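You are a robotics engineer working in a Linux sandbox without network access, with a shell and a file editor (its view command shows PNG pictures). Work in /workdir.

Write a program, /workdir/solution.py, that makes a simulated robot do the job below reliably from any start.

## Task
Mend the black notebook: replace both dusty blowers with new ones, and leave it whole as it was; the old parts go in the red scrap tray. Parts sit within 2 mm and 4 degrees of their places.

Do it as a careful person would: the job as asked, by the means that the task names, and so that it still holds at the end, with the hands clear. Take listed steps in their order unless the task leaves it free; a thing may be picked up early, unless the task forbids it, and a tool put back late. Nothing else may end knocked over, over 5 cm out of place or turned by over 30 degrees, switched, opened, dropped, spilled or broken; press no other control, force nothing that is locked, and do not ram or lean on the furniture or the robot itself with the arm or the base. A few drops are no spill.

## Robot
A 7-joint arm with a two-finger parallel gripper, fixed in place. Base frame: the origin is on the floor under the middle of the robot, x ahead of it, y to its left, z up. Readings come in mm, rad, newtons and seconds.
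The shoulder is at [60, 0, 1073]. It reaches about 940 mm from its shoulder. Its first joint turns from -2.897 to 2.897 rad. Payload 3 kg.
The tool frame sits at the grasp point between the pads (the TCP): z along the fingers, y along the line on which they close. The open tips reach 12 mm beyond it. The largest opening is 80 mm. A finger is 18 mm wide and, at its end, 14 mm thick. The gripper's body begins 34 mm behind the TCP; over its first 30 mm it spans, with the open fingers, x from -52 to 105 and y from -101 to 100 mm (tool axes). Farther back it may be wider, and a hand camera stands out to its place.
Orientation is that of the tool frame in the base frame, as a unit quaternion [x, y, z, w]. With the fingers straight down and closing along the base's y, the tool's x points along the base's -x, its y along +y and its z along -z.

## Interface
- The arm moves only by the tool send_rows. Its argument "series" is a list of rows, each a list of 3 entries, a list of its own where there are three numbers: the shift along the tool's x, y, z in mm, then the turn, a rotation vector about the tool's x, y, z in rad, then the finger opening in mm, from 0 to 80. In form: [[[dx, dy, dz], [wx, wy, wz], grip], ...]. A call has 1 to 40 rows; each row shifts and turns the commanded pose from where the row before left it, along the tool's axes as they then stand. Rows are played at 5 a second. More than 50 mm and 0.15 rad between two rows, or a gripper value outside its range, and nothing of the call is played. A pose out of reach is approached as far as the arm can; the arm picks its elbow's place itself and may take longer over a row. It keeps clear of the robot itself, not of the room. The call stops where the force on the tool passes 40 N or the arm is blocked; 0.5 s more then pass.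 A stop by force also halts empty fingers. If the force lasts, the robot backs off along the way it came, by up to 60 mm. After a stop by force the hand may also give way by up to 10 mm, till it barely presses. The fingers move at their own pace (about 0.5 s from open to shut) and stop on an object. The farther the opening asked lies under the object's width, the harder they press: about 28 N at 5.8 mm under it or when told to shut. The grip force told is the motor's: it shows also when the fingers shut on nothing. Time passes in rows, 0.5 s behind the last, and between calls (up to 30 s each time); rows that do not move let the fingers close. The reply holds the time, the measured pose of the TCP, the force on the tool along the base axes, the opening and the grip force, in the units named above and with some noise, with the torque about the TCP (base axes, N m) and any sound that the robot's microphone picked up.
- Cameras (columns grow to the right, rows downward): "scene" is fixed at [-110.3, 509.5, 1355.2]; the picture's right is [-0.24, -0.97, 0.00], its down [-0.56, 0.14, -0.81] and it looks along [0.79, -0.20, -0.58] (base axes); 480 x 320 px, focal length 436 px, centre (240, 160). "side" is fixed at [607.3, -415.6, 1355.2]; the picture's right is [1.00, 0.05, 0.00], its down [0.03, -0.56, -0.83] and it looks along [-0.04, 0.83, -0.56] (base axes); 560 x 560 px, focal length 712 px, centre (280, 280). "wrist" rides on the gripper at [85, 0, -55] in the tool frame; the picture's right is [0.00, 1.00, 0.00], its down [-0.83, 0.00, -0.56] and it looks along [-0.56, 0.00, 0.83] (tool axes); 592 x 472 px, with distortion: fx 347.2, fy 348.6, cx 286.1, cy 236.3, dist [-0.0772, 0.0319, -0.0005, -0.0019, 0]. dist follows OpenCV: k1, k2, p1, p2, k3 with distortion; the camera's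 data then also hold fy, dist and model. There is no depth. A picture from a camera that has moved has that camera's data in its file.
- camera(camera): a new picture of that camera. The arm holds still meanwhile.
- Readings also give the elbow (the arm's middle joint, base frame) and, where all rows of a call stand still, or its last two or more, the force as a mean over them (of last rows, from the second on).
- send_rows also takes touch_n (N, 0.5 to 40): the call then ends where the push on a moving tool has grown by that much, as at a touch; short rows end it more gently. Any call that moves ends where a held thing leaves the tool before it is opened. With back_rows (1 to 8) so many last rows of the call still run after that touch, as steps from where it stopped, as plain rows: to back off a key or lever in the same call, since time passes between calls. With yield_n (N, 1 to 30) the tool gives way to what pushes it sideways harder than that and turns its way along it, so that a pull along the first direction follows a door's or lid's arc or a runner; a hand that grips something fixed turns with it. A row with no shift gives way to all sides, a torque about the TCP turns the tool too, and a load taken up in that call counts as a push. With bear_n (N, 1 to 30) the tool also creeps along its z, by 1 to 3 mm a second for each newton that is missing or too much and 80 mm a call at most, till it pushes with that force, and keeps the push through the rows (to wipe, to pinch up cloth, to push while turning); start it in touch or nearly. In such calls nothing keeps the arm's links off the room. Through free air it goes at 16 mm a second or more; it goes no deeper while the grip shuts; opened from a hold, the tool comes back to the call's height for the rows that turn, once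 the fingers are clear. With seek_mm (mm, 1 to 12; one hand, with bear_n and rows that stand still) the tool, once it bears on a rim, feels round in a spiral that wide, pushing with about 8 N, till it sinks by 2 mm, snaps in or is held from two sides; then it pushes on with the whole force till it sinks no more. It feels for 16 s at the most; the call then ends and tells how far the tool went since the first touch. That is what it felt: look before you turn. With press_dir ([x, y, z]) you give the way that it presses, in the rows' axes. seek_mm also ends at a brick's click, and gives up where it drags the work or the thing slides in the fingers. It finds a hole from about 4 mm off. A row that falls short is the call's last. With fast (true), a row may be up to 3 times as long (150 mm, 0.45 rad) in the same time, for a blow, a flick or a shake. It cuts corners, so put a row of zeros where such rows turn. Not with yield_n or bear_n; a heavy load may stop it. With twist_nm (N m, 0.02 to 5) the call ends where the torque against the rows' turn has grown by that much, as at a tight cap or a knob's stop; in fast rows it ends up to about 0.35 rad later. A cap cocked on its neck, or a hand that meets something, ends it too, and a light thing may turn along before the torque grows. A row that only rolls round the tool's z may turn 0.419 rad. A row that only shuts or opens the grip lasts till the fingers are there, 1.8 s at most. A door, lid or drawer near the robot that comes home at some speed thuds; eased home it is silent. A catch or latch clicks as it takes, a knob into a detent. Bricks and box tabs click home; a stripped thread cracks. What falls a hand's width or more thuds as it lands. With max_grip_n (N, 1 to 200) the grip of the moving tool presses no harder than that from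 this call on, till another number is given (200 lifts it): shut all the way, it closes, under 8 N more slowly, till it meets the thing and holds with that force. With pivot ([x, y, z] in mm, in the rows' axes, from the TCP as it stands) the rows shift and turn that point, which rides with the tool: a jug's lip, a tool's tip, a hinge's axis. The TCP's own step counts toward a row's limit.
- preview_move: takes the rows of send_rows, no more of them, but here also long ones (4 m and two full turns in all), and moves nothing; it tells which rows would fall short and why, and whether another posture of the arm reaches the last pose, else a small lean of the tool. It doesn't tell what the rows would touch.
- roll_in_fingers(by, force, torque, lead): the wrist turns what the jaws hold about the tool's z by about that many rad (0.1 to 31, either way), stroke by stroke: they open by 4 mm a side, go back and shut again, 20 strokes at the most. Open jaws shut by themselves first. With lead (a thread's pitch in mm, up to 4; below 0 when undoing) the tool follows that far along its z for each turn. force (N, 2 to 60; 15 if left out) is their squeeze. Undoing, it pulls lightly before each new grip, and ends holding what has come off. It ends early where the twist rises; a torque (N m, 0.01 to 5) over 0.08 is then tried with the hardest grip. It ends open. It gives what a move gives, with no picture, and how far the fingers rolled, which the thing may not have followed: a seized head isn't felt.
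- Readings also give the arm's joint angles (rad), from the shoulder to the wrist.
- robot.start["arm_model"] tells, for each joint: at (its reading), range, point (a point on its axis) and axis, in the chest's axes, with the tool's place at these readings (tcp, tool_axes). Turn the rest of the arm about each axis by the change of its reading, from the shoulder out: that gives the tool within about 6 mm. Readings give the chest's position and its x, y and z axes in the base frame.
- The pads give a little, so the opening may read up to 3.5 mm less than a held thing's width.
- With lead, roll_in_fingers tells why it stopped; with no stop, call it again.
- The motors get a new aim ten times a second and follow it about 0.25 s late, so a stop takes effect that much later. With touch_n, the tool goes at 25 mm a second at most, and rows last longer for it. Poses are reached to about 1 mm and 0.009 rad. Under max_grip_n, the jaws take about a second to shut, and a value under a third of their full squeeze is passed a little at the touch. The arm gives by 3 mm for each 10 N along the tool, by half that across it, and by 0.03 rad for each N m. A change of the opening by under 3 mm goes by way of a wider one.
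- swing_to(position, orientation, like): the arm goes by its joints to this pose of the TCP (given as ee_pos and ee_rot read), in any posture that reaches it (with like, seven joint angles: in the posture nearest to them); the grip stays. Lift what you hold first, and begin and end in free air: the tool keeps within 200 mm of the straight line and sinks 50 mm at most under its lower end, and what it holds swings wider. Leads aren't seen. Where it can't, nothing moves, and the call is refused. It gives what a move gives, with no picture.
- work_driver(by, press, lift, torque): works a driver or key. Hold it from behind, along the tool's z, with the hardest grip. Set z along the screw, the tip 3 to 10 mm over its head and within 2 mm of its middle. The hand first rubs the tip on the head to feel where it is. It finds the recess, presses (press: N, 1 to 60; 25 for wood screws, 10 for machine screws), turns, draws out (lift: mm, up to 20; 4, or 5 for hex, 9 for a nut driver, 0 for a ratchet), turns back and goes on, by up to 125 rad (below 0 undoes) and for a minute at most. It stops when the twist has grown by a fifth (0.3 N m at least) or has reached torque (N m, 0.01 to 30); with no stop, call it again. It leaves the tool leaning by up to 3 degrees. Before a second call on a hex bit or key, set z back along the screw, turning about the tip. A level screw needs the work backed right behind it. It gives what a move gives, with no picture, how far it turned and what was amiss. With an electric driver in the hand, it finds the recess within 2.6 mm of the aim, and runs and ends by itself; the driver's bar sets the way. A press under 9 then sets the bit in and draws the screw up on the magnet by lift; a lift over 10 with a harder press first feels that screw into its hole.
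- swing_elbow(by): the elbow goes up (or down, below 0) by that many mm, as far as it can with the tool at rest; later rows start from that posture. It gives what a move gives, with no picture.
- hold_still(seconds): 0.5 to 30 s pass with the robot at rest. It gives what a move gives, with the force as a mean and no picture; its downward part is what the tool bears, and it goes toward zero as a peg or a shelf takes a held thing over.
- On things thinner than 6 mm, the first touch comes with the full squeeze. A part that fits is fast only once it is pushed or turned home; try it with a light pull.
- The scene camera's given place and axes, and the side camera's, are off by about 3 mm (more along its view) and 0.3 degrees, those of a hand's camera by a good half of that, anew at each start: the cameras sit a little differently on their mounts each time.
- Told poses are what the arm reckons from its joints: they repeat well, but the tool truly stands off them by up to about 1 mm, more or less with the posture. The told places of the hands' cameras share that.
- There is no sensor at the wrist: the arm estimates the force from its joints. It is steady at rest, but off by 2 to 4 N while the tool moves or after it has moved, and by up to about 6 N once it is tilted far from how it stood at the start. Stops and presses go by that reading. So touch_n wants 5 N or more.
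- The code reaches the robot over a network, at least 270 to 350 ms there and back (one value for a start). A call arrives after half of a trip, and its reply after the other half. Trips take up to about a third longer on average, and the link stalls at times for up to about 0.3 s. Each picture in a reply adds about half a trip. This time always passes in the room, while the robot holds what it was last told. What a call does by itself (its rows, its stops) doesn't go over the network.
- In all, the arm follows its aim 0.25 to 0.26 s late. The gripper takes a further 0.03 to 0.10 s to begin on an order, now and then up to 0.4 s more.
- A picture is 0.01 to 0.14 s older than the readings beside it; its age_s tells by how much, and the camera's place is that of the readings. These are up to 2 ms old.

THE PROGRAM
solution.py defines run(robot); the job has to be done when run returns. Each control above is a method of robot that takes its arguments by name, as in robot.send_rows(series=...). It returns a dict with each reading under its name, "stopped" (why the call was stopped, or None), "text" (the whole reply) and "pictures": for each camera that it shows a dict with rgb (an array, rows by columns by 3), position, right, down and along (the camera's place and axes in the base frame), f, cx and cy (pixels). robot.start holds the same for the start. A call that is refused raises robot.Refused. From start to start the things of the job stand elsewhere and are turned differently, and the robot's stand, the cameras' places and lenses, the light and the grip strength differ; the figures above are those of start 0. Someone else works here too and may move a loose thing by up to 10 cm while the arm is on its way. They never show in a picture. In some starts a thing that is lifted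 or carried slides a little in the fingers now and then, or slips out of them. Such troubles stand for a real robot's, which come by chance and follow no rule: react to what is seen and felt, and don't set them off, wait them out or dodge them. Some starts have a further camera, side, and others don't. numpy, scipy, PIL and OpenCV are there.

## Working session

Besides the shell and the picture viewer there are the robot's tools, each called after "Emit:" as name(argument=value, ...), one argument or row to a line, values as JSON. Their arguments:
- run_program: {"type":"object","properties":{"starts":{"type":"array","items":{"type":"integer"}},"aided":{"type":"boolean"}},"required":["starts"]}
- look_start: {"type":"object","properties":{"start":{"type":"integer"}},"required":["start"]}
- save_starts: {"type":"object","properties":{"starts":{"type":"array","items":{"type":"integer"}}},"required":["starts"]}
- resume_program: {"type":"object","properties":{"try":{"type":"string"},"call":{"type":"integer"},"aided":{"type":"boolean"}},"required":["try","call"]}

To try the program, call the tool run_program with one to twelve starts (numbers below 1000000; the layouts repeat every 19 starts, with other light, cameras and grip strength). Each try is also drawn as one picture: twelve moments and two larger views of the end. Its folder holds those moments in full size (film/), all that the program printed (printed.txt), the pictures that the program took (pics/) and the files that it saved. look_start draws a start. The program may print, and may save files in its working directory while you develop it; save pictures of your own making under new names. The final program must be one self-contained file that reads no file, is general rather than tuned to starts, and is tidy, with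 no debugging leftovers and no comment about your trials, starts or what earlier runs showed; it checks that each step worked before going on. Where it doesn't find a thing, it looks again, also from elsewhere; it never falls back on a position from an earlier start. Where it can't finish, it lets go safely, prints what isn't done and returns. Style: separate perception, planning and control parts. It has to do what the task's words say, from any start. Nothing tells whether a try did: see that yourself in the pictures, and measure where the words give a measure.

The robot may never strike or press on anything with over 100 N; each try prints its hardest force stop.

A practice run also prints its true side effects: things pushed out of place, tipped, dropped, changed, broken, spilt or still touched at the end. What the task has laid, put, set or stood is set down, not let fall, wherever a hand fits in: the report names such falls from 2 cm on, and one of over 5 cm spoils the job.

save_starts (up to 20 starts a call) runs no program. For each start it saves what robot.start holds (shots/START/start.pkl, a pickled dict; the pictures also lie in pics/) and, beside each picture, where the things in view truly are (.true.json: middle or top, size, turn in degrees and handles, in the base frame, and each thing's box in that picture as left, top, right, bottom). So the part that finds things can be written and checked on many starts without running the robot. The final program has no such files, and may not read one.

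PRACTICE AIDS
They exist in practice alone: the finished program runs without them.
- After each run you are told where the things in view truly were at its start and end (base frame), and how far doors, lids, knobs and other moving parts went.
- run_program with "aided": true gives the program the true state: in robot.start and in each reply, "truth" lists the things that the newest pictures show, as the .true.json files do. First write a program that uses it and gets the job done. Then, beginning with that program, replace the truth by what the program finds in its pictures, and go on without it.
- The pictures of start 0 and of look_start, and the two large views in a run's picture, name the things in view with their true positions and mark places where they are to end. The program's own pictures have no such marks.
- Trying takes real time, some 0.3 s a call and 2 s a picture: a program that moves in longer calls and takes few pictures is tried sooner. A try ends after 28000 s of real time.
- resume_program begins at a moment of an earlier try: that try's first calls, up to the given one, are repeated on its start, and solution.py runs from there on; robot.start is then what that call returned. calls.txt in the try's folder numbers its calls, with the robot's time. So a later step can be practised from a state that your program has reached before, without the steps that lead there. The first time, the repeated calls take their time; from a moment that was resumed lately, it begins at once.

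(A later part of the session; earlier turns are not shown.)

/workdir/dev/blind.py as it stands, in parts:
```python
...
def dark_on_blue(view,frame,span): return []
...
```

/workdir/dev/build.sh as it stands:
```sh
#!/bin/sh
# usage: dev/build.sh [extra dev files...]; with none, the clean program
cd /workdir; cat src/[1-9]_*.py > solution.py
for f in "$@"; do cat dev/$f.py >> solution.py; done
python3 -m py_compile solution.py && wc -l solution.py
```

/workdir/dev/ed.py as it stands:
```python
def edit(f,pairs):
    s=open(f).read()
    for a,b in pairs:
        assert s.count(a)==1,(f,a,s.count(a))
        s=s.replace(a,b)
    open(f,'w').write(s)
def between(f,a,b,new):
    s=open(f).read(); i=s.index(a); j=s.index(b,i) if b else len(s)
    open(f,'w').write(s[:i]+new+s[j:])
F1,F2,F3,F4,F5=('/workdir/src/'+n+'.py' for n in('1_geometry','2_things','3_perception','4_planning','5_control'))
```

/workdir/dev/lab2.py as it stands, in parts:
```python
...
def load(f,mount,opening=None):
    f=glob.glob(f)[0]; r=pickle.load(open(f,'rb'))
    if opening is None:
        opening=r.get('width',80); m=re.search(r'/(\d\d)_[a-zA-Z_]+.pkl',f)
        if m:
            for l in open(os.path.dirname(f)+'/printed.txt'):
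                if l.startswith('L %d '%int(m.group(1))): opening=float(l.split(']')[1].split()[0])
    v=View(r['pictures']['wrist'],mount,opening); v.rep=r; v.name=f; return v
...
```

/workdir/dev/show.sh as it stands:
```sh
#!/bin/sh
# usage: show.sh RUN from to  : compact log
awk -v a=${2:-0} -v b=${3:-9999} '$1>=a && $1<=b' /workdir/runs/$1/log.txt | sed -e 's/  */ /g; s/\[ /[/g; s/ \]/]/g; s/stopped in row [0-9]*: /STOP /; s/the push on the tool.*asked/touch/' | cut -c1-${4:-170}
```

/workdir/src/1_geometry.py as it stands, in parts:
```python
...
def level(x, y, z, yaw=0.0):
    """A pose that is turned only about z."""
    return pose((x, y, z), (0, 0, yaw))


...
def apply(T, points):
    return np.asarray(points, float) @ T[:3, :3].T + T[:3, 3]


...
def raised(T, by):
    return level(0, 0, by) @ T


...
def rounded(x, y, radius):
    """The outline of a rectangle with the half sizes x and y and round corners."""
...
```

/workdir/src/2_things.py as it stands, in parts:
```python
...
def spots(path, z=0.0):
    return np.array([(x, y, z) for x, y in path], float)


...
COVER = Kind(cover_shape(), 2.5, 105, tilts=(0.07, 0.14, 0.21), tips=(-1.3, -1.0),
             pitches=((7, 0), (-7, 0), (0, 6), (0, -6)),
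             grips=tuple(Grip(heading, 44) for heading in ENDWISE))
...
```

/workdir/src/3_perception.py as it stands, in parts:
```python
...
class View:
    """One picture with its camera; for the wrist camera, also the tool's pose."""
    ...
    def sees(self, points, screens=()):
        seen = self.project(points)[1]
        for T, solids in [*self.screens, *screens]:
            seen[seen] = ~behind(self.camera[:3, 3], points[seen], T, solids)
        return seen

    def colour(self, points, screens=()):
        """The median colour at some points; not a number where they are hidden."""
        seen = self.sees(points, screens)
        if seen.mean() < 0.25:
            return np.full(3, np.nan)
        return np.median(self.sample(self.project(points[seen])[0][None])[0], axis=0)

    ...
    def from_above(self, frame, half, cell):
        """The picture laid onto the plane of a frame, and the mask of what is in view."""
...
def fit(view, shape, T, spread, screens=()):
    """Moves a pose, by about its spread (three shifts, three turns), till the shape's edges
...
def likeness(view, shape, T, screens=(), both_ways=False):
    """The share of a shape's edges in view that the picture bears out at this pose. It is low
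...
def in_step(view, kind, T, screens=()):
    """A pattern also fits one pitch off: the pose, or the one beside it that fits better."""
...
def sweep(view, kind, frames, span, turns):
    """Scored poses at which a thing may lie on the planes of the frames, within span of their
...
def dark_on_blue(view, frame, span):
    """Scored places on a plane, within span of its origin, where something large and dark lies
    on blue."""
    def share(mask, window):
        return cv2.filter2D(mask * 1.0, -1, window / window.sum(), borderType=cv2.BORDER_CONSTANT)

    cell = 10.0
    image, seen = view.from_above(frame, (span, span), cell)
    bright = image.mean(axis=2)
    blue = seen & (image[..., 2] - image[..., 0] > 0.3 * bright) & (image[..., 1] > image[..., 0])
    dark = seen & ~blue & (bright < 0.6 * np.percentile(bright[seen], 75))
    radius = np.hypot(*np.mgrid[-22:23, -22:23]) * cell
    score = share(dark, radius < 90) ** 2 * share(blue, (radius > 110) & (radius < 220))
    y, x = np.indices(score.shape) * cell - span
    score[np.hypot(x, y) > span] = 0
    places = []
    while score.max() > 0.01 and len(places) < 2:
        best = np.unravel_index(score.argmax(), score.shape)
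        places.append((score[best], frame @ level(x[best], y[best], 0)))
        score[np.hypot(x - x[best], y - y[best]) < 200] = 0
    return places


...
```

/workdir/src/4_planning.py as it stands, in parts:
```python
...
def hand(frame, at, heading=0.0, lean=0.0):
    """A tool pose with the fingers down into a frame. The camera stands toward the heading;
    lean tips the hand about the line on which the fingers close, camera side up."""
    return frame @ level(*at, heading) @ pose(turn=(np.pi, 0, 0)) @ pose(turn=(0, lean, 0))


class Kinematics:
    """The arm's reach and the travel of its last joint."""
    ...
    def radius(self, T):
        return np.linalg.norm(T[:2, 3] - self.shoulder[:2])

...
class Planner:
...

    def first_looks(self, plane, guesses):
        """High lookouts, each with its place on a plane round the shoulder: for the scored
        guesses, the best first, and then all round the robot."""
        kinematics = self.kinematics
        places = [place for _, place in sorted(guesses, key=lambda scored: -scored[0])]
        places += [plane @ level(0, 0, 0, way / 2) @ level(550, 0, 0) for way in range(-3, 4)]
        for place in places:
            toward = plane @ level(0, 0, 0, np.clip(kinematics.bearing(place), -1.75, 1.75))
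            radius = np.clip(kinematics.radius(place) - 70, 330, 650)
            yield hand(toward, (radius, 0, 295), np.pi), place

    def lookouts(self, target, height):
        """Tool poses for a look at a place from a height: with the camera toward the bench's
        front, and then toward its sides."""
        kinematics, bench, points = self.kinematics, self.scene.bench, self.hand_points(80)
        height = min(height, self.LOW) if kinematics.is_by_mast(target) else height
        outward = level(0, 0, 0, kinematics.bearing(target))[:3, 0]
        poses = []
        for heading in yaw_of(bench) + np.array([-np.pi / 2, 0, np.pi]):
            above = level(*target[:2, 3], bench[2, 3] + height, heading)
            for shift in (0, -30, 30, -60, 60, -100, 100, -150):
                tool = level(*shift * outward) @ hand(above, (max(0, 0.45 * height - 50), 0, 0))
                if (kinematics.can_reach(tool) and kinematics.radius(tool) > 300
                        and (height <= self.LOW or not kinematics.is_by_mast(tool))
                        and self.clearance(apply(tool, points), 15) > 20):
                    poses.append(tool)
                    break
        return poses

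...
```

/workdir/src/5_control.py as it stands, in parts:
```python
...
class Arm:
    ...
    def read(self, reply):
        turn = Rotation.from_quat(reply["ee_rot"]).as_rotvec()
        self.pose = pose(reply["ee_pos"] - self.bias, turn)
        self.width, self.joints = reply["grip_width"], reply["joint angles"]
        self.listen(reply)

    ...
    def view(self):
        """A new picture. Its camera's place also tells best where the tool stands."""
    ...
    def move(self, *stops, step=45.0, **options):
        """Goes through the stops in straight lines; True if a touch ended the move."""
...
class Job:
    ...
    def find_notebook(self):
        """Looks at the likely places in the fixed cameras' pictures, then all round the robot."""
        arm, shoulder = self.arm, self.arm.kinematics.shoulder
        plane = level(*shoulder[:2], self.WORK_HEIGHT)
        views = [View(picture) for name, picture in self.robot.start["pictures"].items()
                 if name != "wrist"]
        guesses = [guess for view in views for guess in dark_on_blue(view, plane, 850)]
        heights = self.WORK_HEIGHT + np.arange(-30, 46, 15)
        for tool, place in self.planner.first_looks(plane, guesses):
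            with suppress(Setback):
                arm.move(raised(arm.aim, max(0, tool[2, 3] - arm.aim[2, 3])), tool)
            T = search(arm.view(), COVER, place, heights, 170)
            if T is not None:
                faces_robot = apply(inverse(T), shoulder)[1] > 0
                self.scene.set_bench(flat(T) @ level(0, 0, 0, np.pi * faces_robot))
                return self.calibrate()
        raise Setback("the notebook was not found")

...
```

Emit:
run_program(
  starts=[48,301,303,306,309,315],
)

```text
start 48: the program ran to its end; ended at 110 s after 39 calls; force stops 0; side effects: none; picture: runs/035_start48/film.png
truly, at the start (base frame, mm): new blower middle [370.0, 555.0, 744.0], turned 0.0 degrees; new blower middle [470.0, 555.0, 744.0], turned 0.0 degrees; bottom cover middle [130.0, 495.0, 765.0], turned 0.0 degrees; scrap top [420.0, 420.0, 738.0], turned 0.0 degrees; black notebook middle [130.0, 498.0, 748.0], turned 0.0 degrees; blue work board middle [245.0, 485.0, 729.0], turned 0.0 degrees; red scrap tray middle [420.0, 420.0, 746.0], turned 0.0 degrees; notebook leaflet middle [133.0, 764.0, 857.0], turned -2.0 degrees
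truly, at the end (base frame, mm): new blower middle [370.0, 555.0, 744.0], turned 0.0 degrees; new blower middle [470.0, 555.0, 744.0], turned 0.0 degrees; bottom cover middle [130.0, 495.0, 765.0], turned 0.0 degrees; scrap top [420.0, 420.0, 738.0], turned 0.0 degrees; red scrap tray middle [420.0, 420.0, 746.0], turned 0.0 degrees; blue work board middle [245.0, 485.0, 729.0], turned 0.0 degrees; solid state drive middle [700.0, 470.0, 727.0], turned -2.0 degrees; black notebook middle [130.0, 498.0, 748.0], turned 0.0 degrees; laptop battery middle [740.0, 380.0, 728.0], turned 1.0 degrees; computer mouse middle [409.0, 754.0, 741.0], turned -4.0 degrees
setbacks ['1 the arm could not go on', '3 the arm could not go on', '5 the arm could not go on']
bench [130.6 495.6 761.9] -0.1 [array([289.6, -74.6,  -3.8]), array([239.7,  60.6, -11.1]), array([340. ,  61.9, -12.6])]

start 301: the program ran to its end; ended at 119 s after 39 calls; force stops 0; side effects: none; picture: runs/035_start301/film.png
truly, at the start (base frame, mm): new blower middle [420.0, 705.0, 744.0], turned 0.0 degrees; new blower middle [520.0, 705.0, 744.0], turned 0.0 degrees; bottom cover middle [180.0, 645.0, 765.0], turned 0.0 degrees; scrap top [470.0, 570.0, 738.0], turned 0.0 degrees
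truly, at the end (base frame, mm): new blower middle [420.0, 705.0, 744.0], turned 0.0 degrees; new blower middle [520.0, 705.0, 744.0], turned 0.0 degrees; bottom cover middle [180.0, 645.0, 765.0], turned 0.0 degrees; scrap top [470.0, 570.0, 738.0], turned 0.0 degrees; red scrap tray middle [470.0, 570.0, 746.0], turned 0.0 degrees; blue work board middle [295.0, 635.0, 729.0], turned 0.0 degrees; solid state drive middle [750.0, 620.0, 727.0], turned -2.0 degrees; black notebook middle [180.0, 648.0, 748.0], turned 0.0 degrees; laptop battery middle [790.0, 530.0, 728.0], turned 1.0 degrees; computer mouse middle [459.0, 904.0, 741.0], turned -4.0 degrees
setbacks []
bench [180.6 644.7 761.6] -0.0 [array([289.8, -75.3,  -3.7]), array([240.3,  58.5,  -9.3]), array([340.2,  60.9, -12.1])]

start 303: the program ran to its end; ended at 114 s after 42 calls; force stops 0; side effects: none; picture: runs/035_start303/film.png
truly, at the start (base frame, mm): new blower middle [370.0, 605.0, 744.0], turned 0.0 degrees; new blower middle [470.0, 605.0, 744.0], turned 0.0 degrees; bottom cover middle [130.0, 545.0, 765.0], turned 0.0 degrees; scrap top [420.0, 470.0, 738.0], turned 0.0 degrees; blue work board middle [245.0, 535.0, 729.0], turned 0.0 degrees; black notebook middle [130.0, 548.0, 748.0], turned 0.0 degrees; red scrap tray middle [420.0, 470.0, 746.0], turned 0.0 degrees
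truly, at the end (base frame, mm): new blower middle [370.0, 605.0, 744.0], turned 0.0 degrees; new blower middle [470.0, 605.0, 744.0], turned 0.0 degrees; bottom cover middle [130.0, 545.0, 765.0], turned 0.0 degrees; scrap top [420.0, 470.0, 738.0], turned 0.0 degrees; red scrap tray middle [420.0, 470.0, 746.0], turned 0.0 degrees; blue work board middle [245.0, 535.0, 729.0], turned 0.0 degrees; solid state drive middle [700.0, 520.0, 727.0], turned -2.0 degrees; black notebook middle [130.0, 548.0, 748.0], turned 0.0 degrees; laptop battery middle [740.0, 430.0, 728.0], turned 1.0 degrees; computer mouse middle [409.0, 804.0, 741.0], turned -4.0 degrees
setbacks ['1 the arm could not go on', '3 the arm could not go on', '5 the arm could not go on']
bench [128.6 544.8 761.5] 0.0 [array([289.8, -75.3,  -3.7]), array([240.3,  58.3,  -9.4]), array([340.1,  61. , -12.8])]

start 306: the program ran to its end; ended at 89 s after 33 calls; force stops 0; side effects: none; picture: runs/035_start306/film.png
truly, at the start (base frame, mm): new blower middle [555.0, -320.0, 744.0], turned -90.0 degrees; new blower middle [555.0, -420.0, 744.0], turned -90.0 degrees; bottom cover middle [495.0, -80.0, 765.0], turned -90.0 degrees; scrap top [420.0, -370.0, 738.0], turned -90.0 degrees; red scrap tray middle [420.0, -370.0, 746.0], turned -90.0 degrees; blue work board middle [485.0, -195.0, 729.0], turned -90.0 degrees
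truly, at the end (base frame, mm): new blower middle [555.0, -320.0, 744.0], turned -90.0 degrees; new blower middle [555.0, -420.0, 744.0], turned -90.0 degrees; bottom cover middle [495.0, -80.0, 765.0], turned -90.0 degrees; scrap top [420.0, -370.0, 738.0], turned -90.0 degrees; red scrap tray middle [420.0, -370.0, 746.0], turned -90.0 degrees; blue work board middle [485.0, -195.0, 729.0], turned -90.0 degrees; solid state drive middle [470.0, -650.0, 727.0], turned -92.0 degrees; black notebook middle [498.0, -80.0, 748.0], turned -90.0 degrees; laptop battery middle [380.0, -690.0, 728.0], turned -89.0 degrees; computer mouse middle [754.0, -359.0, 741.0], turned -94.0 degrees
truly, parts that move: laptop lid turns from 0 (shut) to 130 (open) degrees: -0 at the start, -0 to -0 on the way, -0 at the end
setbacks []
bench [495.1 -79.9 761.7] -90.0 [array([289.5, -74.9,  -3.8]), array([239.5,  60.3, -11.5]), array([339.6,  59.8, -10.7])]

start 309: the program ran to its end; ended at 119 s after 42 calls; force stops 0; side effects: none; picture: runs/035_start309/film.png
truly, at the start (base frame, mm): new blower middle [370.0, 605.0, 744.0], turned 0.0 degrees; new blower middle [470.0, 605.0, 744.0], turned 0.0 degrees; bottom cover middle [130.0, 545.0, 765.0], turned 0.0 degrees; scrap top [420.0, 470.0, 738.0], turned 0.0 degrees; black notebook middle [130.0, 548.0, 748.0], turned 0.0 degrees; blue work board middle [245.0, 535.0, 729.0], turned 0.0 degrees; red scrap tray middle [420.0, 470.0, 746.0], turned 0.0 degrees
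truly, at the end (base frame, mm): new blower middle [370.0, 605.0, 744.0], turned 0.0 degrees; new blower middle [470.0, 605.0, 744.0], turned 0.0 degrees; bottom cover middle [130.0, 545.0, 765.0], turned 0.0 degrees; scrap top [420.0, 470.0, 738.0], turned 0.0 degrees; red scrap tray middle [420.0, 470.0, 746.0], turned 0.0 degrees; blue work board middle [245.0, 535.0, 729.0], turned 0.0 degrees; solid state drive middle [700.0, 520.0, 727.0], turned -2.0 degrees; black notebook middle [130.0, 548.0, 748.0], turned 0.0 degrees; laptop battery middle [740.0, 430.0, 728.0], turned 1.0 degrees; computer mouse middle [409.0, 804.0, 741.0], turned -4.0 degrees
setbacks ['1 the arm could not go on', '3 the arm could not go on', '5 the arm could not go on']
bench [129.8 544.  761.7] -0.0 [array([289.5, -74.5,  -3.6]), array([240.1,  58.7,  -9. ]), array([339.9,  62.1, -13. ])]

start 315: the program ran to its end; ended at 107 s after 40 calls; force stops 0; side effects: none; picture: runs/035_start315/film.png
truly, at the start (base frame, mm): new blower middle [470.0, 605.0, 744.0], turned 0.0 degrees; new blower middle [570.0, 605.0, 744.0], turned 0.0 degrees; bottom cover middle [230.0, 545.0, 765.0], turned 0.0 degrees; scrap top [520.0, 470.0, 738.0], turned 0.0 degrees; black notebook middle [230.0, 548.0, 748.0], turned 0.0 degrees; notebook leaflet middle [224.0, 811.0, 857.0], turned -3.0 degrees; blue work board middle [345.0, 535.0, 729.0], turned 0.0 degrees
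truly, at the end (base frame, mm): new blower middle [470.0, 605.0, 744.0], turned 0.0 degrees; new blower middle [570.0, 605.0, 744.0], turned 0.0 degrees; bottom cover middle [230.0, 545.0, 765.0], turned 0.0 degrees; scrap top [520.0, 470.0, 738.0], turned 0.0 degrees; red scrap tray middle [520.0, 470.0, 746.0], turned 0.0 degrees; blue work board middle [345.0, 535.0, 729.0], turned 0.0 degrees; solid state drive middle [800.0, 520.0, 727.0], turned -2.0 degrees; black notebook middle [230.0, 548.0, 748.0], turned 0.0 degrees; laptop battery middle [840.0, 430.0, 728.0], turned 1.0 degrees; computer mouse middle [509.0, 804.0, 741.0], turned -4.0 degrees
setbacks ['1 the arm could not go on', '3 the arm could not go on', '5 the arm could not go on', '7 the arm could not go on']
bench [230.6 545.6 762.1] 0.1 [array([289.7, -75.3,  -3.6]), array([240.3,  57.9,  -8.5]), array([340.1,  60.7, -12.1])]
```

```bash
cd /workdir; dev/show.sh 035_start315 0 14 150; cd dev; cat > e29.py <<'EOF'
from ed import *
between(F4,'    def first_looks','    def lookouts','''    def first_looks(self, start, plane, guesses):
        """Places on a plane round the shoulder, each with the stops that lead round the robot to
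        a high lookout over it: the scored guesses, the best first, and then a sweep."""
        kinematics, bearing = self.kinematics, self.kinematics.bearing(start)
        places = [place for _, place in sorted(guesses, key=lambda scored: -scored[0])]
        places += [plane @ level(0, 0, 0, -way / 2) @ level(550, 0, 0) for way in range(-3, 4)]
        for place in places:
            last, bearing = bearing, np.clip(kinematics.bearing(place), -1.75, 1.75)
            ways = np.linspace(last, bearing, 2 + int(abs(bearing - last) / 0.6))[1:]
            at = (np.clip(kinematics.radius(place) - 70, 330, 650), 0, 295)
            yield place, [hand(plane @ level(0, 0, 0, way), at, np.pi) for way in ways]

''')
edit(F5,[("""        for tool, place in self.planner.first_looks(plane, guesses):
            with suppress(Setback):
                arm.move(raised(arm.aim, max(0, tool[2, 3] - arm.aim[2, 3])), tool)
""","""        for place, stops in self.planner.first_looks(arm.aim, plane, guesses):
            with suppress(Setback):
                arm.move(raised(arm.aim, max(0, stops[0][2, 3] - arm.aim[2, 3])), *stops)
""")])
EOF
python3 e29.py; cd ..; dev/build.sh spy blind
```

```text
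 0 STEP find_notebook t=0
 1 mv 24 [57.8 179.8 1050.2 151.5 0.2] w 80.0 F [0.6 0.2 -0.2] q [1.1 -1.5 0.4] 
 1 SETBACK the arm could not go on
 3 mv 15 [57.9 179.9 1050.3 151.5 0.2] w 80.0 F [0.5 0.2 -0.3] q [1.1 -1.5 0.4] 
 3 SETBACK the arm could not go on
 5 mv 14 [57.9 179.8 1050.3 151.5 0.2] w 80.0 F [0.6 0.1 -0.3] q [1.1 -1.5 0.4] 
 5 SETBACK the arm could not go on
 7 mv 12 [58.9 179.4 1050.3 151.6 0.2] w 80.0 F [1.2 -0.2 -0.1] q [1. -1.5 0.4] 
 7 SETBACK the arm could not go on
 9 mv 10 [482. 229.4 1048.9 -151.5 0.4] w 80.0 F [0.4 0.2 0.7] q [0.7 -0.2 -0.2] 
 11 mv 7 [318.8 403.5 1049.8 -122.6 0.4] w 80.0 F [0.2 0.7 0.8] q [0.9 -0.2 0.1] 
 13 mv 3 [45.4 -208.7 230.1 -123. 0.3] w 80.0 F [0.7 0.8 1.4] q [1. -0.3 0.] 
 14 mv 3 [45.9 -208.6 230.3 -104.9 0.4] w 80.0 F [1.1 0.2 0.5] q [1. -0.3 -0.] 
1747 solution.py
```

Emit:
run_program(
  starts=[312,314],
)

```text
start 312: the program ran to its end; ended at 605 s after 140 calls; force stops 0; side effects: none; picture: runs/036_start312/film.png
truly, at the start (base frame, mm): new blower middle [505.0, -270.0, 744.0], turned -90.0 degrees; new blower middle [505.0, -370.0, 744.0], turned -90.0 degrees; bottom cover middle [445.0, -30.0, 765.0], turned -90.0 degrees; scrap top [370.0, -320.0, 738.0], turned -90.0 degrees; red scrap tray middle [370.0, -320.0, 746.0], turned -90.0 degrees; blue work board middle [435.0, -145.0, 729.0], turned -90.0 degrees; black notebook middle [448.0, -30.0, 748.0], turned -90.0 degrees; notebook leaflet middle [721.0, -37.0, 857.0], turned -90.0 degrees; computer mouse middle [704.0, -309.0, 741.0], turned -94.0 degrees
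truly, at the end (base frame, mm): new blower middle [505.0, -270.0, 744.0], turned -90.0 degrees; new blower middle [505.0, -370.0, 744.0], turned -90.0 degrees; bottom cover middle [445.0, -30.0, 765.0], turned -90.0 degrees; scrap top [370.0, -320.0, 738.0], turned -90.0 degrees; laptop battery middle [330.0, -640.0, 728.0], turned -89.0 degrees; red scrap tray middle [370.0, -320.0, 746.0], turned -90.0 degrees
truly, parts that move: laptop lid turns from 0 (shut) to 130 (open) degrees: -0 at the start, -0 to -0 on the way, -0 at the end
Stopped: the notebook was not found. Not done: find the notebook; find the tray and the new blowers.
setbacks ['14 the notebook was not found', '28 the notebook was not found', '42 the notebook was not found', '56 the notebook was not found', '70 the notebook was not found', '84 the notebook was not found', '98 the notebook was not found', '112 the notebook was not found', '126 the notebook was not found', '140 the notebook was not found']

start 314: the program ran to its end; ended at 62 s after 24 calls; force stops 0; side effects: none; picture: runs/036_start314/film.png
truly, at the start (base frame, mm): new blower middle [370.0, 555.0, 744.0], turned 0.0 degrees; new blower middle [470.0, 555.0, 744.0], turned 0.0 degrees; bottom cover middle [130.0, 495.0, 765.0], turned 0.0 degrees; scrap top [420.0, 420.0, 738.0], turned 0.0 degrees; blue work board middle [245.0, 485.0, 729.0], turned 0.0 degrees; black notebook middle [130.0, 498.0, 748.0], turned 0.0 degrees; red scrap tray middle [420.0, 420.0, 746.0], turned 0.0 degrees
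truly, at the end (base frame, mm): new blower middle [370.0, 555.0, 744.0], turned 0.0 degrees; new blower middle [470.0, 555.0, 744.0], turned 0.0 degrees; bottom cover middle [130.0, 495.0, 765.0], turned 0.0 degrees; scrap top [420.0, 420.0, 738.0], turned 0.0 degrees; red scrap tray middle [420.0, 420.0, 746.0], turned 0.0 degrees; blue work board middle [245.0, 485.0, 729.0], turned 0.0 degrees; solid state drive middle [700.0, 470.0, 727.0], turned -2.0 degrees; black notebook middle [130.0, 498.0, 748.0], turned 0.0 degrees; laptop battery middle [740.0, 380.0, 728.0], turned 1.0 degrees; computer mouse middle [409.0, 754.0, 741.0], turned -4.0 degrees
setbacks []
bench [128.9 495.5 761.8] 0.0 [array([290. , -75.2,  -3.8]), array([239.8,  61.6, -13.1]), array([340.5,  61.3, -12.7])]
```

```bash
cd /workdir; ls runs/036_start312/pics | head -24 | tr '\n' ' '; python3 - <<'EOF'
import glob
from PIL import Image
fs=sorted(glob.glob('/workdir/runs/036_start312/pics/*wrist.png'))[:9]
print([f.split('/')[-1] for f in fs])
ims=[Image.open(f).resize((296,236)) for f in fs[:8]]
W=Image.new('RGB',(296*4,236*2))
for i,m in enumerate(ims): W.paste(m,(296*(i%4),236*(i//4)))
W.save('/tmp/a.png')
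EOF
```

```text
000_scene.json 000_scene.png 000_side.json 000_side.png 000_wrist.json 000_wrist.png 003_wrist.json 003_wrist.png 006_wrist.json 006_wrist.png 009_wrist.json 009_wrist.png 012_wrist.json 012_wrist.png 015_wrist.json 015_wrist.png 018_wrist.json 018_wrist.png 021_wrist.json 021_wrist.png 024_wrist.json 024_wrist.png 027_wrist.json 027_wrist.png ['000_wrist.png', '003_wrist.png', '006_wrist.png', '009_wrist.png', '012_wrist.png', '015_wrist.png', '018_wrist.png', '021_wrist.png', '024_wrist.png']
```

View /tmp/a.png

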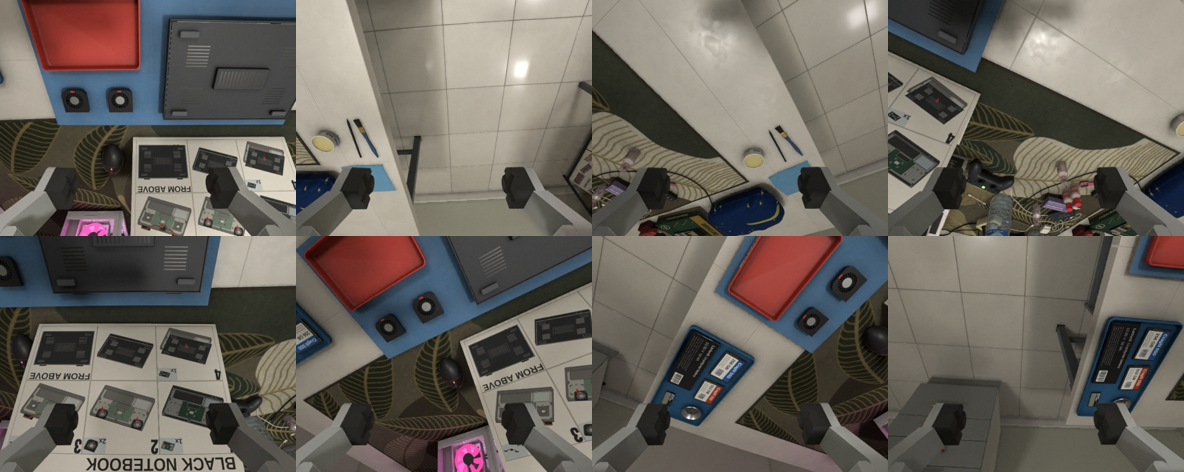

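```bash
cd /workdir/dev; cat > e30.py <<'EOF'
from ed import *
edit(F4,[("""        places += [plane @ level(0, 0, 0, -way / 2) @ level(550, 0, 0) for way in range(-3, 4)]
""","""        places += [plane @ level(0, 0, 0, -way / 2) @ level(radius, 0, 0)
                   for way in range(-3, 4) for radius in (430, 600)]
""")])
edit(F5,[("""        views = [View(picture) for name, picture in self.robot.start["pictures"].items()
                 if name != "wrist"]
        guesses = [guess for view in views for guess in dark_on_blue(view, plane, 850)]
""","""        guesses = [guess for picture in self.robot.start["pictures"].values()
                   for guess in dark_on_blue(View(picture), plane, 850)]
"""),
("""Looks at the likely places in the fixed cameras' pictures, then all round the robot.""","""Looks at the likely places in the first pictures, then all round the robot.""")])
edit(F3,[("""    image, seen = view.from_above(frame, (span, span), cell)
    bright""","""    image, seen = view.from_above(frame, (span, span), cell)
    if not seen.any():
        return []
    bright""")])
EOF
python3 e30.py; cd ..; cat > dev/g1.py <<'EOF'
import sys,pickle,json,glob,numpy as np
src=''.join(open(f).read() for f in sorted(glob.glob('/workdir/src/[1-5]_*.py'))); exec(src)
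np.set_printoptions(suppress=True,precision=0,linewidth=200)
for cams in (('scene','wrist'),('scene','wrist','side')):
  E=[]
  for d in sorted(glob.glob('shots/*')):
    st=pickle.load(open(d+'/start.pkl','rb')); k=Kinematics(st); plane=level(*k.shoulder[:2],755)
    c=[t['centre'] for f in glob.glob(d+'/pics/*.true.json') for t in json.load(open(f))['things'] if t['name']=='bottom cover'][0]
    e=sorted([(round(float(s),2),round(float(np.linalg.norm(p[:2,3]-c[:2]))),n) for n,pic in st['pictures'].items() if n in cams for s,p in dark_on_blue(View(pic),plane,850)],reverse=True)
    E.append(e[0][1] if e else 999)
    if E[-1]>90: print(d,e)
  print(cams,len(E),np.percentile(E,[50,90,100]))
EOF
python3 dev/g1.py; dev/build.sh spy blind
```

```text
('scene', 'wrist') 83 [30. 43. 62.]
('scene', 'wrist', 'side') 83 [21. 41. 52.]
1749 solution.py
```

Emit:
run_program(
  starts=[312,301,304],
)

```text
start 312: the program ran to its end; ended at 102 s after 36 calls; force stops 0; side effects: none; picture: runs/037_start312/film.png
truly, at the start (base frame, mm): new blower middle [505.0, -270.0, 744.0], turned -90.0 degrees; new blower middle [505.0, -370.0, 744.0], turned -90.0 degrees; bottom cover middle [445.0, -30.0, 765.0], turned -90.0 degrees; scrap top [370.0, -320.0, 738.0], turned -90.0 degrees; red scrap tray middle [370.0, -320.0, 746.0], turned -90.0 degrees; blue work board middle [435.0, -145.0, 729.0], turned -90.0 degrees; black notebook middle [448.0, -30.0, 748.0], turned -90.0 degrees; notebook leaflet middle [721.0, -37.0, 857.0], turned -90.0 degrees; computer mouse middle [704.0, -309.0, 741.0], turned -94.0 degrees
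truly, at the end (base frame, mm): new blower middle [505.0, -270.0, 744.0], turned -90.0 degrees; new blower middle [505.0, -370.0, 744.0], turned -90.0 degrees; bottom cover middle [445.0, -30.0, 765.0], turned -90.0 degrees; scrap top [370.0, -320.0, 738.0], turned -90.0 degrees; red scrap tray middle [370.0, -320.0, 746.0], turned -90.0 degrees; blue work board middle [435.0, -145.0, 729.0], turned -90.0 degrees; solid state drive middle [420.0, -600.0, 727.0], turned -92.0 degrees; black notebook middle [448.0, -30.0, 748.0], turned -90.0 degrees; laptop battery middle [330.0, -640.0, 728.0], turned -89.0 degrees; computer mouse middle [704.0, -309.0, 741.0], turned -94.0 degrees
setbacks []
bench [444.5 -30.7 761.6] -90.0 [array([289.7, -75. ,  -3.8]), array([240.3,  58.4,  -9.1]), array([340.1,  61.1, -12.5])]

start 301: the program ran to its end; ended at 74 s after 29 calls; force stops 0; side effects: none; picture: runs/037_start301/film.png
truly, at the start (base frame, mm): new blower middle [420.0, 705.0, 744.0], turned 0.0 degrees; new blower middle [520.0, 705.0, 744.0], turned 0.0 degrees; bottom cover middle [180.0, 645.0, 765.0], turned 0.0 degrees; scrap top [470.0, 570.0, 738.0], turned 0.0 degrees
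truly, at the end (base frame, mm): new blower middle [420.0, 705.0, 744.0], turned 0.0 degrees; new blower middle [520.0, 705.0, 744.0], turned 0.0 degrees; bottom cover middle [180.0, 645.0, 765.0], turned 0.0 degrees; scrap top [470.0, 570.0, 738.0], turned 0.0 degrees; red scrap tray middle [470.0, 570.0, 746.0], turned 0.0 degrees; blue work board middle [295.0, 635.0, 729.0], turned 0.0 degrees; solid state drive middle [750.0, 620.0, 727.0], turned -2.0 degrees; black notebook middle [180.0, 648.0, 748.0], turned 0.0 degrees; laptop battery middle [790.0, 530.0, 728.0], turned 1.0 degrees; computer mouse middle [459.0, 904.0, 741.0], turned -4.0 degrees
setbacks []
bench [180.5 644.7 761.7] -0.1 [array([289.7, -74.7,  -4. ]), array([240.4,  58.6,  -9. ]), array([340.1,  61.5, -12.5])]

start 304: the program ran to its end; ended at 81 s after 31 calls; force stops 0; side effects: none; picture: runs/037_start304/film.png
truly, at the start (base frame, mm): new blower middle [725.0, 273.0, 744.0], turned -45.0 degrees; new blower middle [795.0, 202.0, 744.0], turned -45.0 degrees; bottom cover middle [512.0, 400.0, 765.0], turned -45.0 degrees; scrap top [665.0, 142.0, 738.0], turned -45.0 degrees; red scrap tray middle [665.0, 142.0, 746.0], turned -45.0 degrees
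truly, at the end (base frame, mm): new blower middle [725.0, 273.0, 744.0], turned -45.0 degrees; new blower middle [795.0, 202.0, 744.0], turned -45.0 degrees; bottom cover middle [512.0, 400.0, 765.0], turned -45.0 degrees; scrap top [665.0, 142.0, 738.0], turned -45.0 degrees; red scrap tray middle [665.0, 142.0, 746.0], turned -45.0 degrees; blue work board middle [587.0, 311.0, 729.0], turned -45.0 degrees; solid state drive middle [898.0, -21.0, 727.0], turned -47.0 degrees; black notebook middle [515.0, 402.0, 748.0], turned -45.0 degrees; laptop battery middle [863.0, -113.0, 728.0], turned -44.0 degrees; computer mouse middle [893.0, 386.0, 741.0], turned -49.0 degrees
setbacks []
bench [511.2 399.9 761.9] -45.0 [array([289.5, -75.2,  -3.8]), array([239.9,  58.2,  -9.2]), array([339.8,  60.6, -12.2])]
```

```bash
cd /workdir; grep -h CALIB runs/02[6-9]*/log.txt runs/03*/log.txt | awk '{print $4}' | sort -n | awk '{a[NR]=$1} END{print NR,a[1],a[int(NR/2)],a[NR-3],a[NR-2],a[NR-1],a[NR]}'; python3 - <<'EOF'
import glob,re,collections,numpy as np
L=collections.defaultdict(list)
for f in sorted(glob.glob('/workdir/runs/02[6-9]*/log.txt')+glob.glob('/workdir/runs/03*/log.txt')):
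    step=''
    for l in open(f):
        m=re.match(r'\s*(\d+) STEP (\w+)',l)
        if m: step=m.group(2)
        m=re.match(r'\s*(\d+) (SEE|FOUND) (\D+) (\d\.\d\d)',l)
        if m: L[m.group(2),m.group(3)].append((float(m.group(4)),f.split('/')[3],m.group(1)))
        if 'NOTFOUND' in l and step=='survey': print(f.split('/')[3],l.strip())
for k,v in sorted(L.items()):
    v.sort(); print(k,len(v),np.percentile([a[0] for a in v],[1,5,50]),v[:3])
EOF
grep -h MOUNT runs/02[6-9]*/log.txt runs/03*/log.txt | awk '{print $4}' | sort -n | awk '{a[NR]=$1} END{print NR,a[1],a[2],a[int(NR/2)],a[NR-1],a[NR]}'
```

```text
48 0.21 0.34 0.89 1.06 2.51 2.57
('FOUND', 'cover') 17 [0.616 0.68  0.79 ] [(0.6, '027_start3', '173'), (0.7, '027_start23', '190'), (0.73, '027_start10', '195')]
('FOUND', 'dusty blower') 4 [0.8303 0.8315 0.86  ] [(0.83, '027_start23', '78'), (0.84, '029_start44', '116'), (0.88, '030_start52', '78')]
('FOUND', 'heat pipe') 30 [0.7187 0.7625 0.89  ] [(0.71, '029_start44', '60'), (0.74, '028_start43', '61'), (0.79, '027_start13', '65')]
('FOUND', 'new blower') 95 [0.81  0.837 0.9  ] [(0.81, '026_start29', '111'), (0.81, '030_start58', '28'), (0.83, '029_start44', '28')]
('FOUND', 'notebook') 36 [0.7135 0.7425 0.79  ] [(0.71, '029_start44', '48'), (0.72, '030_start50', '46'), (0.75, '026_start3', '44')]
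('FOUND', 'scrap tray') 46 [0.858  0.8925 0.94  ] [(0.84, '030_start52', '25'), (0.88, '029_start44', '28'), (0.89, '030_start50', '25')]
('SEE', 'cover') 546 [0.67 0.7  0.8 ] [(0.63, '030_start50', '177'), (0.65, '030_start50', '181'), (0.66, '030_start50', '33')]
('SEE', 'dusty blower') 442 [0.8    0.8105 0.86  ] [(0.73, '030_start52', '74'), (0.77, '029_start45', '75'), (0.78, '030_start50', '72')]
('SEE', 'heat pipe') 460 [0.71 0.73 0.84] [(0.7, '027_start23', '169'), (0.7, '029_start45', '59'), (0.7, '030_start49', '66')]
('SEE', 'new blower') 465 [0.77 0.8  0.86] [(0.75, '026_start3', '127'), (0.75, '029_start44', '144'), (0.76, '027_start3', '127')]
('SEE', 'notebook') 318 [0.74 0.75 0.81] [(0.73, '027_start23', '175'), (0.73, '028_start41', '163'), (0.73, '030_start51', '158')]
('SEE', 'scrap tray') 107 [0.7206 0.75   0.8   ] [(0.72, '026_start1', '107'), (0.72, '029_start45', '95'), (0.73, '027_start10', '95')]
46 -4.07 -2.83 0.04 3.44 4.35
```

Emit:
save_starts(
  starts=[400,401,402,403,404,405,406,407,408,409,410,411,412,413,414,415,416,417,418,419],
)

```text
shots/400: start.pkl, pics/000_scene.true.json, pics/000_wrist.true.json, pics/000_side.true.json
shots/401: start.pkl, pics/000_scene.true.json, pics/000_wrist.true.json, pics/000_side.true.json
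shots/402: start.pkl, pics/000_scene.true.json, pics/000_wrist.true.json, pics/000_side.true.json
shots/403: start.pkl, pics/000_scene.true.json, pics/000_wrist.true.json, pics/000_side.true.json
shots/404: start.pkl, pics/000_scene.true.json, pics/000_wrist.true.json, pics/000_side.true.json
shots/405: start.pkl, pics/000_scene.true.json, pics/000_wrist.true.json, pics/000_side.true.json
shots/406: start.pkl, pics/000_scene.true.json, pics/000_wrist.true.json, pics/000_side.true.json
shots/407: start.pkl, pics/000_scene.true.json, pics/000_wrist.true.json, pics/000_side.true.json
shots/408: start.pkl, pics/000_scene.true.json, pics/000_wrist.true.json, pics/000_side.true.json
shots/409: start.pkl, pics/000_scene.true.json, pics/000_wrist.true.json, pics/000_side.true.json
shots/410: start.pkl, pics/000_scene.true.json, pics/000_wrist.true.json, pics/000_side.true.json
shots/411: start.pkl, pics/000_scene.true.json, pics/000_wrist.true.json, pics/000_side.true.json
shots/412: start.pkl, pics/000_scene.true.json, pics/000_wrist.true.json, pics/000_side.true.json
shots/413: start.pkl, pics/000_scene.true.json, pics/000_wrist.true.json, pics/000_side.true.json
shots/414: start.pkl, pics/000_scene.true.json, pics/000_wrist.true.json, pics/000_side.true.json
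shots/415: start.pkl, pics/000_scene.true.json, pics/000_wrist.true.json, pics/000_side.true.json
shots/416: start.pkl, pics/000_scene.true.json, pics/000_wrist.true.json, pics/000_side.true.json
shots/417: start.pkl, pics/000_scene.true.json, pics/000_wrist.true.json, pics/000_side.true.json
shots/418: start.pkl, pics/000_scene.true.json, pics/000_wrist.true.json, pics/000_side.true.json
shots/419: start.pkl, pics/000_scene.true.json, pics/000_wrist.true.json, pics/000_side.true.json
```

Emit:
save_starts(
  starts=[420,421,422,423,424,425,426,427,428,429,430,431,432,433,434,435,436,437,438,439],
)

```text
shots/420: start.pkl, pics/000_scene.true.json, pics/000_wrist.true.json, pics/000_side.true.json
shots/421: start.pkl, pics/000_scene.true.json, pics/000_wrist.true.json, pics/000_side.true.json
shots/422: start.pkl, pics/000_scene.true.json, pics/000_wrist.true.json, pics/000_side.true.json
shots/423: start.pkl, pics/000_scene.true.json, pics/000_wrist.true.json, pics/000_side.true.json
shots/424: start.pkl, pics/000_scene.true.json, pics/000_wrist.true.json, pics/000_side.true.json
shots/425: start.pkl, pics/000_scene.true.json, pics/000_wrist.true.json, pics/000_side.true.json
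shots/426: start.pkl, pics/000_scene.true.json, pics/000_wrist.true.json, pics/000_side.true.json
shots/427: start.pkl, pics/000_scene.true.json, pics/000_wrist.true.json, pics/000_side.true.json
shots/428: start.pkl, pics/000_scene.true.json, pics/000_wrist.true.json, pics/000_side.true.json
shots/429: start.pkl, pics/000_scene.true.json, pics/000_wrist.true.json, pics/000_side.true.json
shots/430: start.pkl, pics/000_scene.true.json, pics/000_wrist.true.json, pics/000_side.true.json
shots/431: start.pkl, pics/000_scene.true.json, pics/000_wrist.true.json, pics/000_side.true.json
shots/432: start.pkl, pics/000_scene.true.json, pics/000_wrist.true.json, pics/000_side.true.json
shots/433: start.pkl, pics/000_scene.true.json, pics/000_wrist.true.json, pics/000_side.true.json
shots/434: start.pkl, pics/000_scene.true.json, pics/000_wrist.true.json, pics/000_side.true.json
shots/435: start.pkl, pics/000_scene.true.json, pics/000_wrist.true.json, pics/000_side.true.json
shots/436: start.pkl, pics/000_scene.true.json, pics/000_wrist.true.json, pics/000_side.true.json
shots/437: start.pkl, pics/000_scene.true.json, pics/000_wrist.true.json, pics/000_side.true.json
shots/438: start.pkl, pics/000_scene.true.json, pics/000_wrist.true.json, pics/000_side.true.json
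shots/439: start.pkl, pics/000_scene.true.json, pics/000_wrist.true.json, pics/000_side.true.json
```

Emit:
save_starts(
  starts=[440,441,442,443,444,445,446,447,448,449,450,451,452,453,454,455,456,457,458,459],
)

```text
shots/440: start.pkl, pics/000_scene.true.json, pics/000_wrist.true.json, pics/000_side.true.json
shots/441: start.pkl, pics/000_scene.true.json, pics/000_wrist.true.json, pics/000_side.true.json
shots/442: start.pkl, pics/000_scene.true.json, pics/000_wrist.true.json, pics/000_side.true.json
shots/443: start.pkl, pics/000_scene.true.json, pics/000_wrist.true.json, pics/000_side.true.json
shots/444: start.pkl, pics/000_scene.true.json, pics/000_wrist.true.json, pics/000_side.true.json
shots/445: start.pkl, pics/000_scene.true.json, pics/000_wrist.true.json, pics/000_side.true.json
shots/446: start.pkl, pics/000_scene.true.json, pics/000_wrist.true.json, pics/000_side.true.json
shots/447: start.pkl, pics/000_scene.true.json, pics/000_wrist.true.json, pics/000_side.true.json
shots/448: start.pkl, pics/000_scene.true.json, pics/000_wrist.true.json, pics/000_side.true.json
shots/449: start.pkl, pics/000_scene.true.json, pics/000_wrist.true.json, pics/000_side.true.json
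shots/450: start.pkl, pics/000_scene.true.json, pics/000_wrist.true.json, pics/000_side.true.json
shots/451: start.pkl, pics/000_scene.true.json, pics/000_wrist.true.json, pics/000_side.true.json
shots/452: start.pkl, pics/000_scene.true.json, pics/000_wrist.true.json, pics/000_side.true.json
shots/453: start.pkl, pics/000_scene.true.json, pics/000_wrist.true.json, pics/000_side.true.json
shots/454: start.pkl, pics/000_scene.true.json, pics/000_wrist.true.json, pics/000_side.true.json
shots/455: start.pkl, pics/000_scene.true.json, pics/000_wrist.true.json, pics/000_side.true.json
shots/456: start.pkl, pics/000_scene.true.json, pics/000_wrist.true.json, pics/000_side.true.json
shots/457: start.pkl, pics/000_scene.true.json, pics/000_wrist.true.json, pics/000_side.true.json
shots/458: start.pkl, pics/000_scene.true.json, pics/000_wrist.true.json, pics/000_side.true.json
shots/459: start.pkl, pics/000_scene.true.json, pics/000_wrist.true.json, pics/000_side.true.json
```

Emit:
save_starts(
  starts=[460,461,462,463,464,465,466,467,468,469,470,471,472,473,474,475,476,477,478,479],
)

```text
shots/460: start.pkl, pics/000_scene.true.json, pics/000_wrist.true.json, pics/000_side.true.json
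shots/461: start.pkl, pics/000_scene.true.json, pics/000_wrist.true.json, pics/000_side.true.json
shots/462: start.pkl, pics/000_scene.true.json, pics/000_wrist.true.json, pics/000_side.true.json
shots/463: start.pkl, pics/000_scene.true.json, pics/000_wrist.true.json, pics/000_side.true.json
shots/464: start.pkl, pics/000_scene.true.json, pics/000_wrist.true.json, pics/000_side.true.json
shots/465: start.pkl, pics/000_scene.true.json, pics/000_wrist.true.json, pics/000_side.true.json
shots/466: start.pkl, pics/000_scene.true.json, pics/000_wrist.true.json, pics/000_side.true.json
shots/467: start.pkl, pics/000_scene.true.json, pics/000_wrist.true.json, pics/000_side.true.json
shots/468: start.pkl, pics/000_scene.true.json, pics/000_wrist.true.json, pics/000_side.true.json
shots/469: start.pkl, pics/000_scene.true.json, pics/000_wrist.true.json, pics/000_side.true.json
shots/470: start.pkl, pics/000_scene.true.json, pics/000_wrist.true.json, pics/000_side.true.json
shots/471: start.pkl, pics/000_scene.true.json, pics/000_wrist.true.json, pics/000_side.true.json
shots/472: start.pkl, pics/000_scene.true.json, pics/000_wrist.true.json, pics/000_side.true.json
shots/473: start.pkl, pics/000_scene.true.json, pics/000_wrist.true.json, pics/000_side.true.json
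shots/474: start.pkl, pics/000_scene.true.json, pics/000_wrist.true.json, pics/000_side.true.json
shots/475: start.pkl, pics/000_scene.true.json, pics/000_wrist.true.json, pics/000_side.true.json
shots/476: start.pkl, pics/000_scene.true.json, pics/000_wrist.true.json, pics/000_side.true.json
shots/477: start.pkl, pics/000_scene.true.json, pics/000_wrist.true.json, pics/000_side.true.json
shots/478: start.pkl, pics/000_scene.true.json, pics/000_wrist.true.json, pics/000_side.true.json
shots/479: start.pkl, pics/000_scene.true.json, pics/000_wrist.true.json, pics/000_side.true.json
```

```bash
cd /workdir; cat > dev/g2.py <<'EOF'
import sys,pickle,json,glob,numpy as np
src=''.join(open(f).read() for f in sorted(glob.glob('/workdir/src/[1-5]_*.py'))); exec(src)
rows=[]
for d in sorted(glob.glob('shots/*')):
    st=pickle.load(open(d+'/start.pkl','rb')); k=Kinematics(st); plane=level(*k.shoulder[:2],755)
    t=[t for f in glob.glob(d+'/pics/*.true.json') for t in json.load(open(f))['things'] if t['name']=='bottom cover'][0]
    c=t['centre']; v=View(st['pictures']['wrist'],np.eye(4)); T=level(c[0],c[1],762,np.radians(t['yaw']))
    T=in_step(v,COVER,fit(v,COVER.shape,T,(3,3,3,.01,.01,.01))); seen=v.sees(apply(T,COVER.shape.points)).mean()
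    col=v.colour(apply(T,spots(rounded(62,60,8))))
    e=sorted([(float(s),float(np.linalg.norm(p[:2,3]-c[:2]))) for n,pic in st['pictures'].items() if n!='side' for s,p in dark_on_blue(View(pic),plane,850)],reverse=True)
    m=v.rgb.reshape(-1,3).mean(0)
    rows.append((int(d[6:]),likeness(v,COVER.shape,T),seen,v.noise,col.mean(),m.mean(),m[0]/m[1],m[2]/m[1],e[0][1] if e else 999,st['pictures']['wrist']['f']))
R=np.array(rows); np.save('/tmp/g2.npy',R); np.set_printoptions(suppress=True,precision=2,linewidth=200)
print('start lik seen noise cover mean r/g b/g guess f'); print(np.nanpercentile(R,[0,5,50,95,100],axis=0))
G=R[R[:,2]>.5]; print('lowest likeness\n',G[np.argsort(G[:,1])[:8]])
for n,j in(('noise',3),('mean',5),('r/g',6),('b/g',7)):
    o=np.argsort(R[:,j]); print(n,[(int(r[0]),round(float(r[j]),2)) for r in R[o[:3]]],[(int(r[0]),round(float(r[j]),2)) for r in R[o[-3:]]])
EOF
python3 dev/g2.py
```

```text
start lik seen noise cover mean r/g b/g guess f
[[  0.     0.     0.     0.5   43.94  79.29   0.89   0.86   4.9  347.2 ]
 [  8.1    0.     0.     0.5   49.72  87.23   0.98   0.89  11.18 347.2 ]
 [358.     0.85   0.64   0.75  61.13 105.51   1.04   0.95  30.35 347.2 ]
 [470.9    0.95   1.     1.21  73.85 123.95   1.12   1.01  50.15 347.2 ]
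 [479.     0.98   1.     1.45  82.41 132.73   1.17   1.06  62.2  347.2 ]]
lowest likeness
 [[323.     0.67   0.74   0.89  62.81 108.48   1.03   0.94  34.37 347.2 ]
 [  0.     0.69   0.91   1.31  51.81  87.46   1.03   1.01  34.34 347.2 ]
 [418.     0.74   1.     1.35  61.38 110.4    1.     0.97  33.54 347.2 ]
 [344.     0.75   0.69   1.16  82.41 114.19   1.09   0.95  20.4  347.2 ]
 [330.     0.76   0.97   1.13  56.04 111.45   1.04   0.94  40.3  347.2 ]
 [421.     0.76   0.64   0.88  67.83 102.62   1.02   1.01  12.8  347.2 ]
 [473.     0.78   0.91   0.99  66.69  98.72   1.07   0.96  34.93 347.2 ]
 [463.     0.78   0.97   0.97  63.08 121.5    1.07   0.9   30.51 347.2 ]]
noise [(300, 0.5), (314, 0.5), (305, 0.5)] [(418, 1.35), (459, 1.42), (3, 1.45)]
mean [(359, 79.29), (11, 79.87), (405, 83.05)] [(302, 128.5), (316, 128.8), (426, 132.73)]
r/g [(426, 0.89), (433, 0.9), (412, 0.95)] [(455, 1.15), (447, 1.16), (409, 1.17)]
b/g [(9, 0.86), (304, 0.86), (320, 0.86)] [(408, 1.03), (336, 1.04), (433, 1.06)]
```

```bash
cd /workdir; dev/build.sh spy
```

```text
1739 solution.py
```

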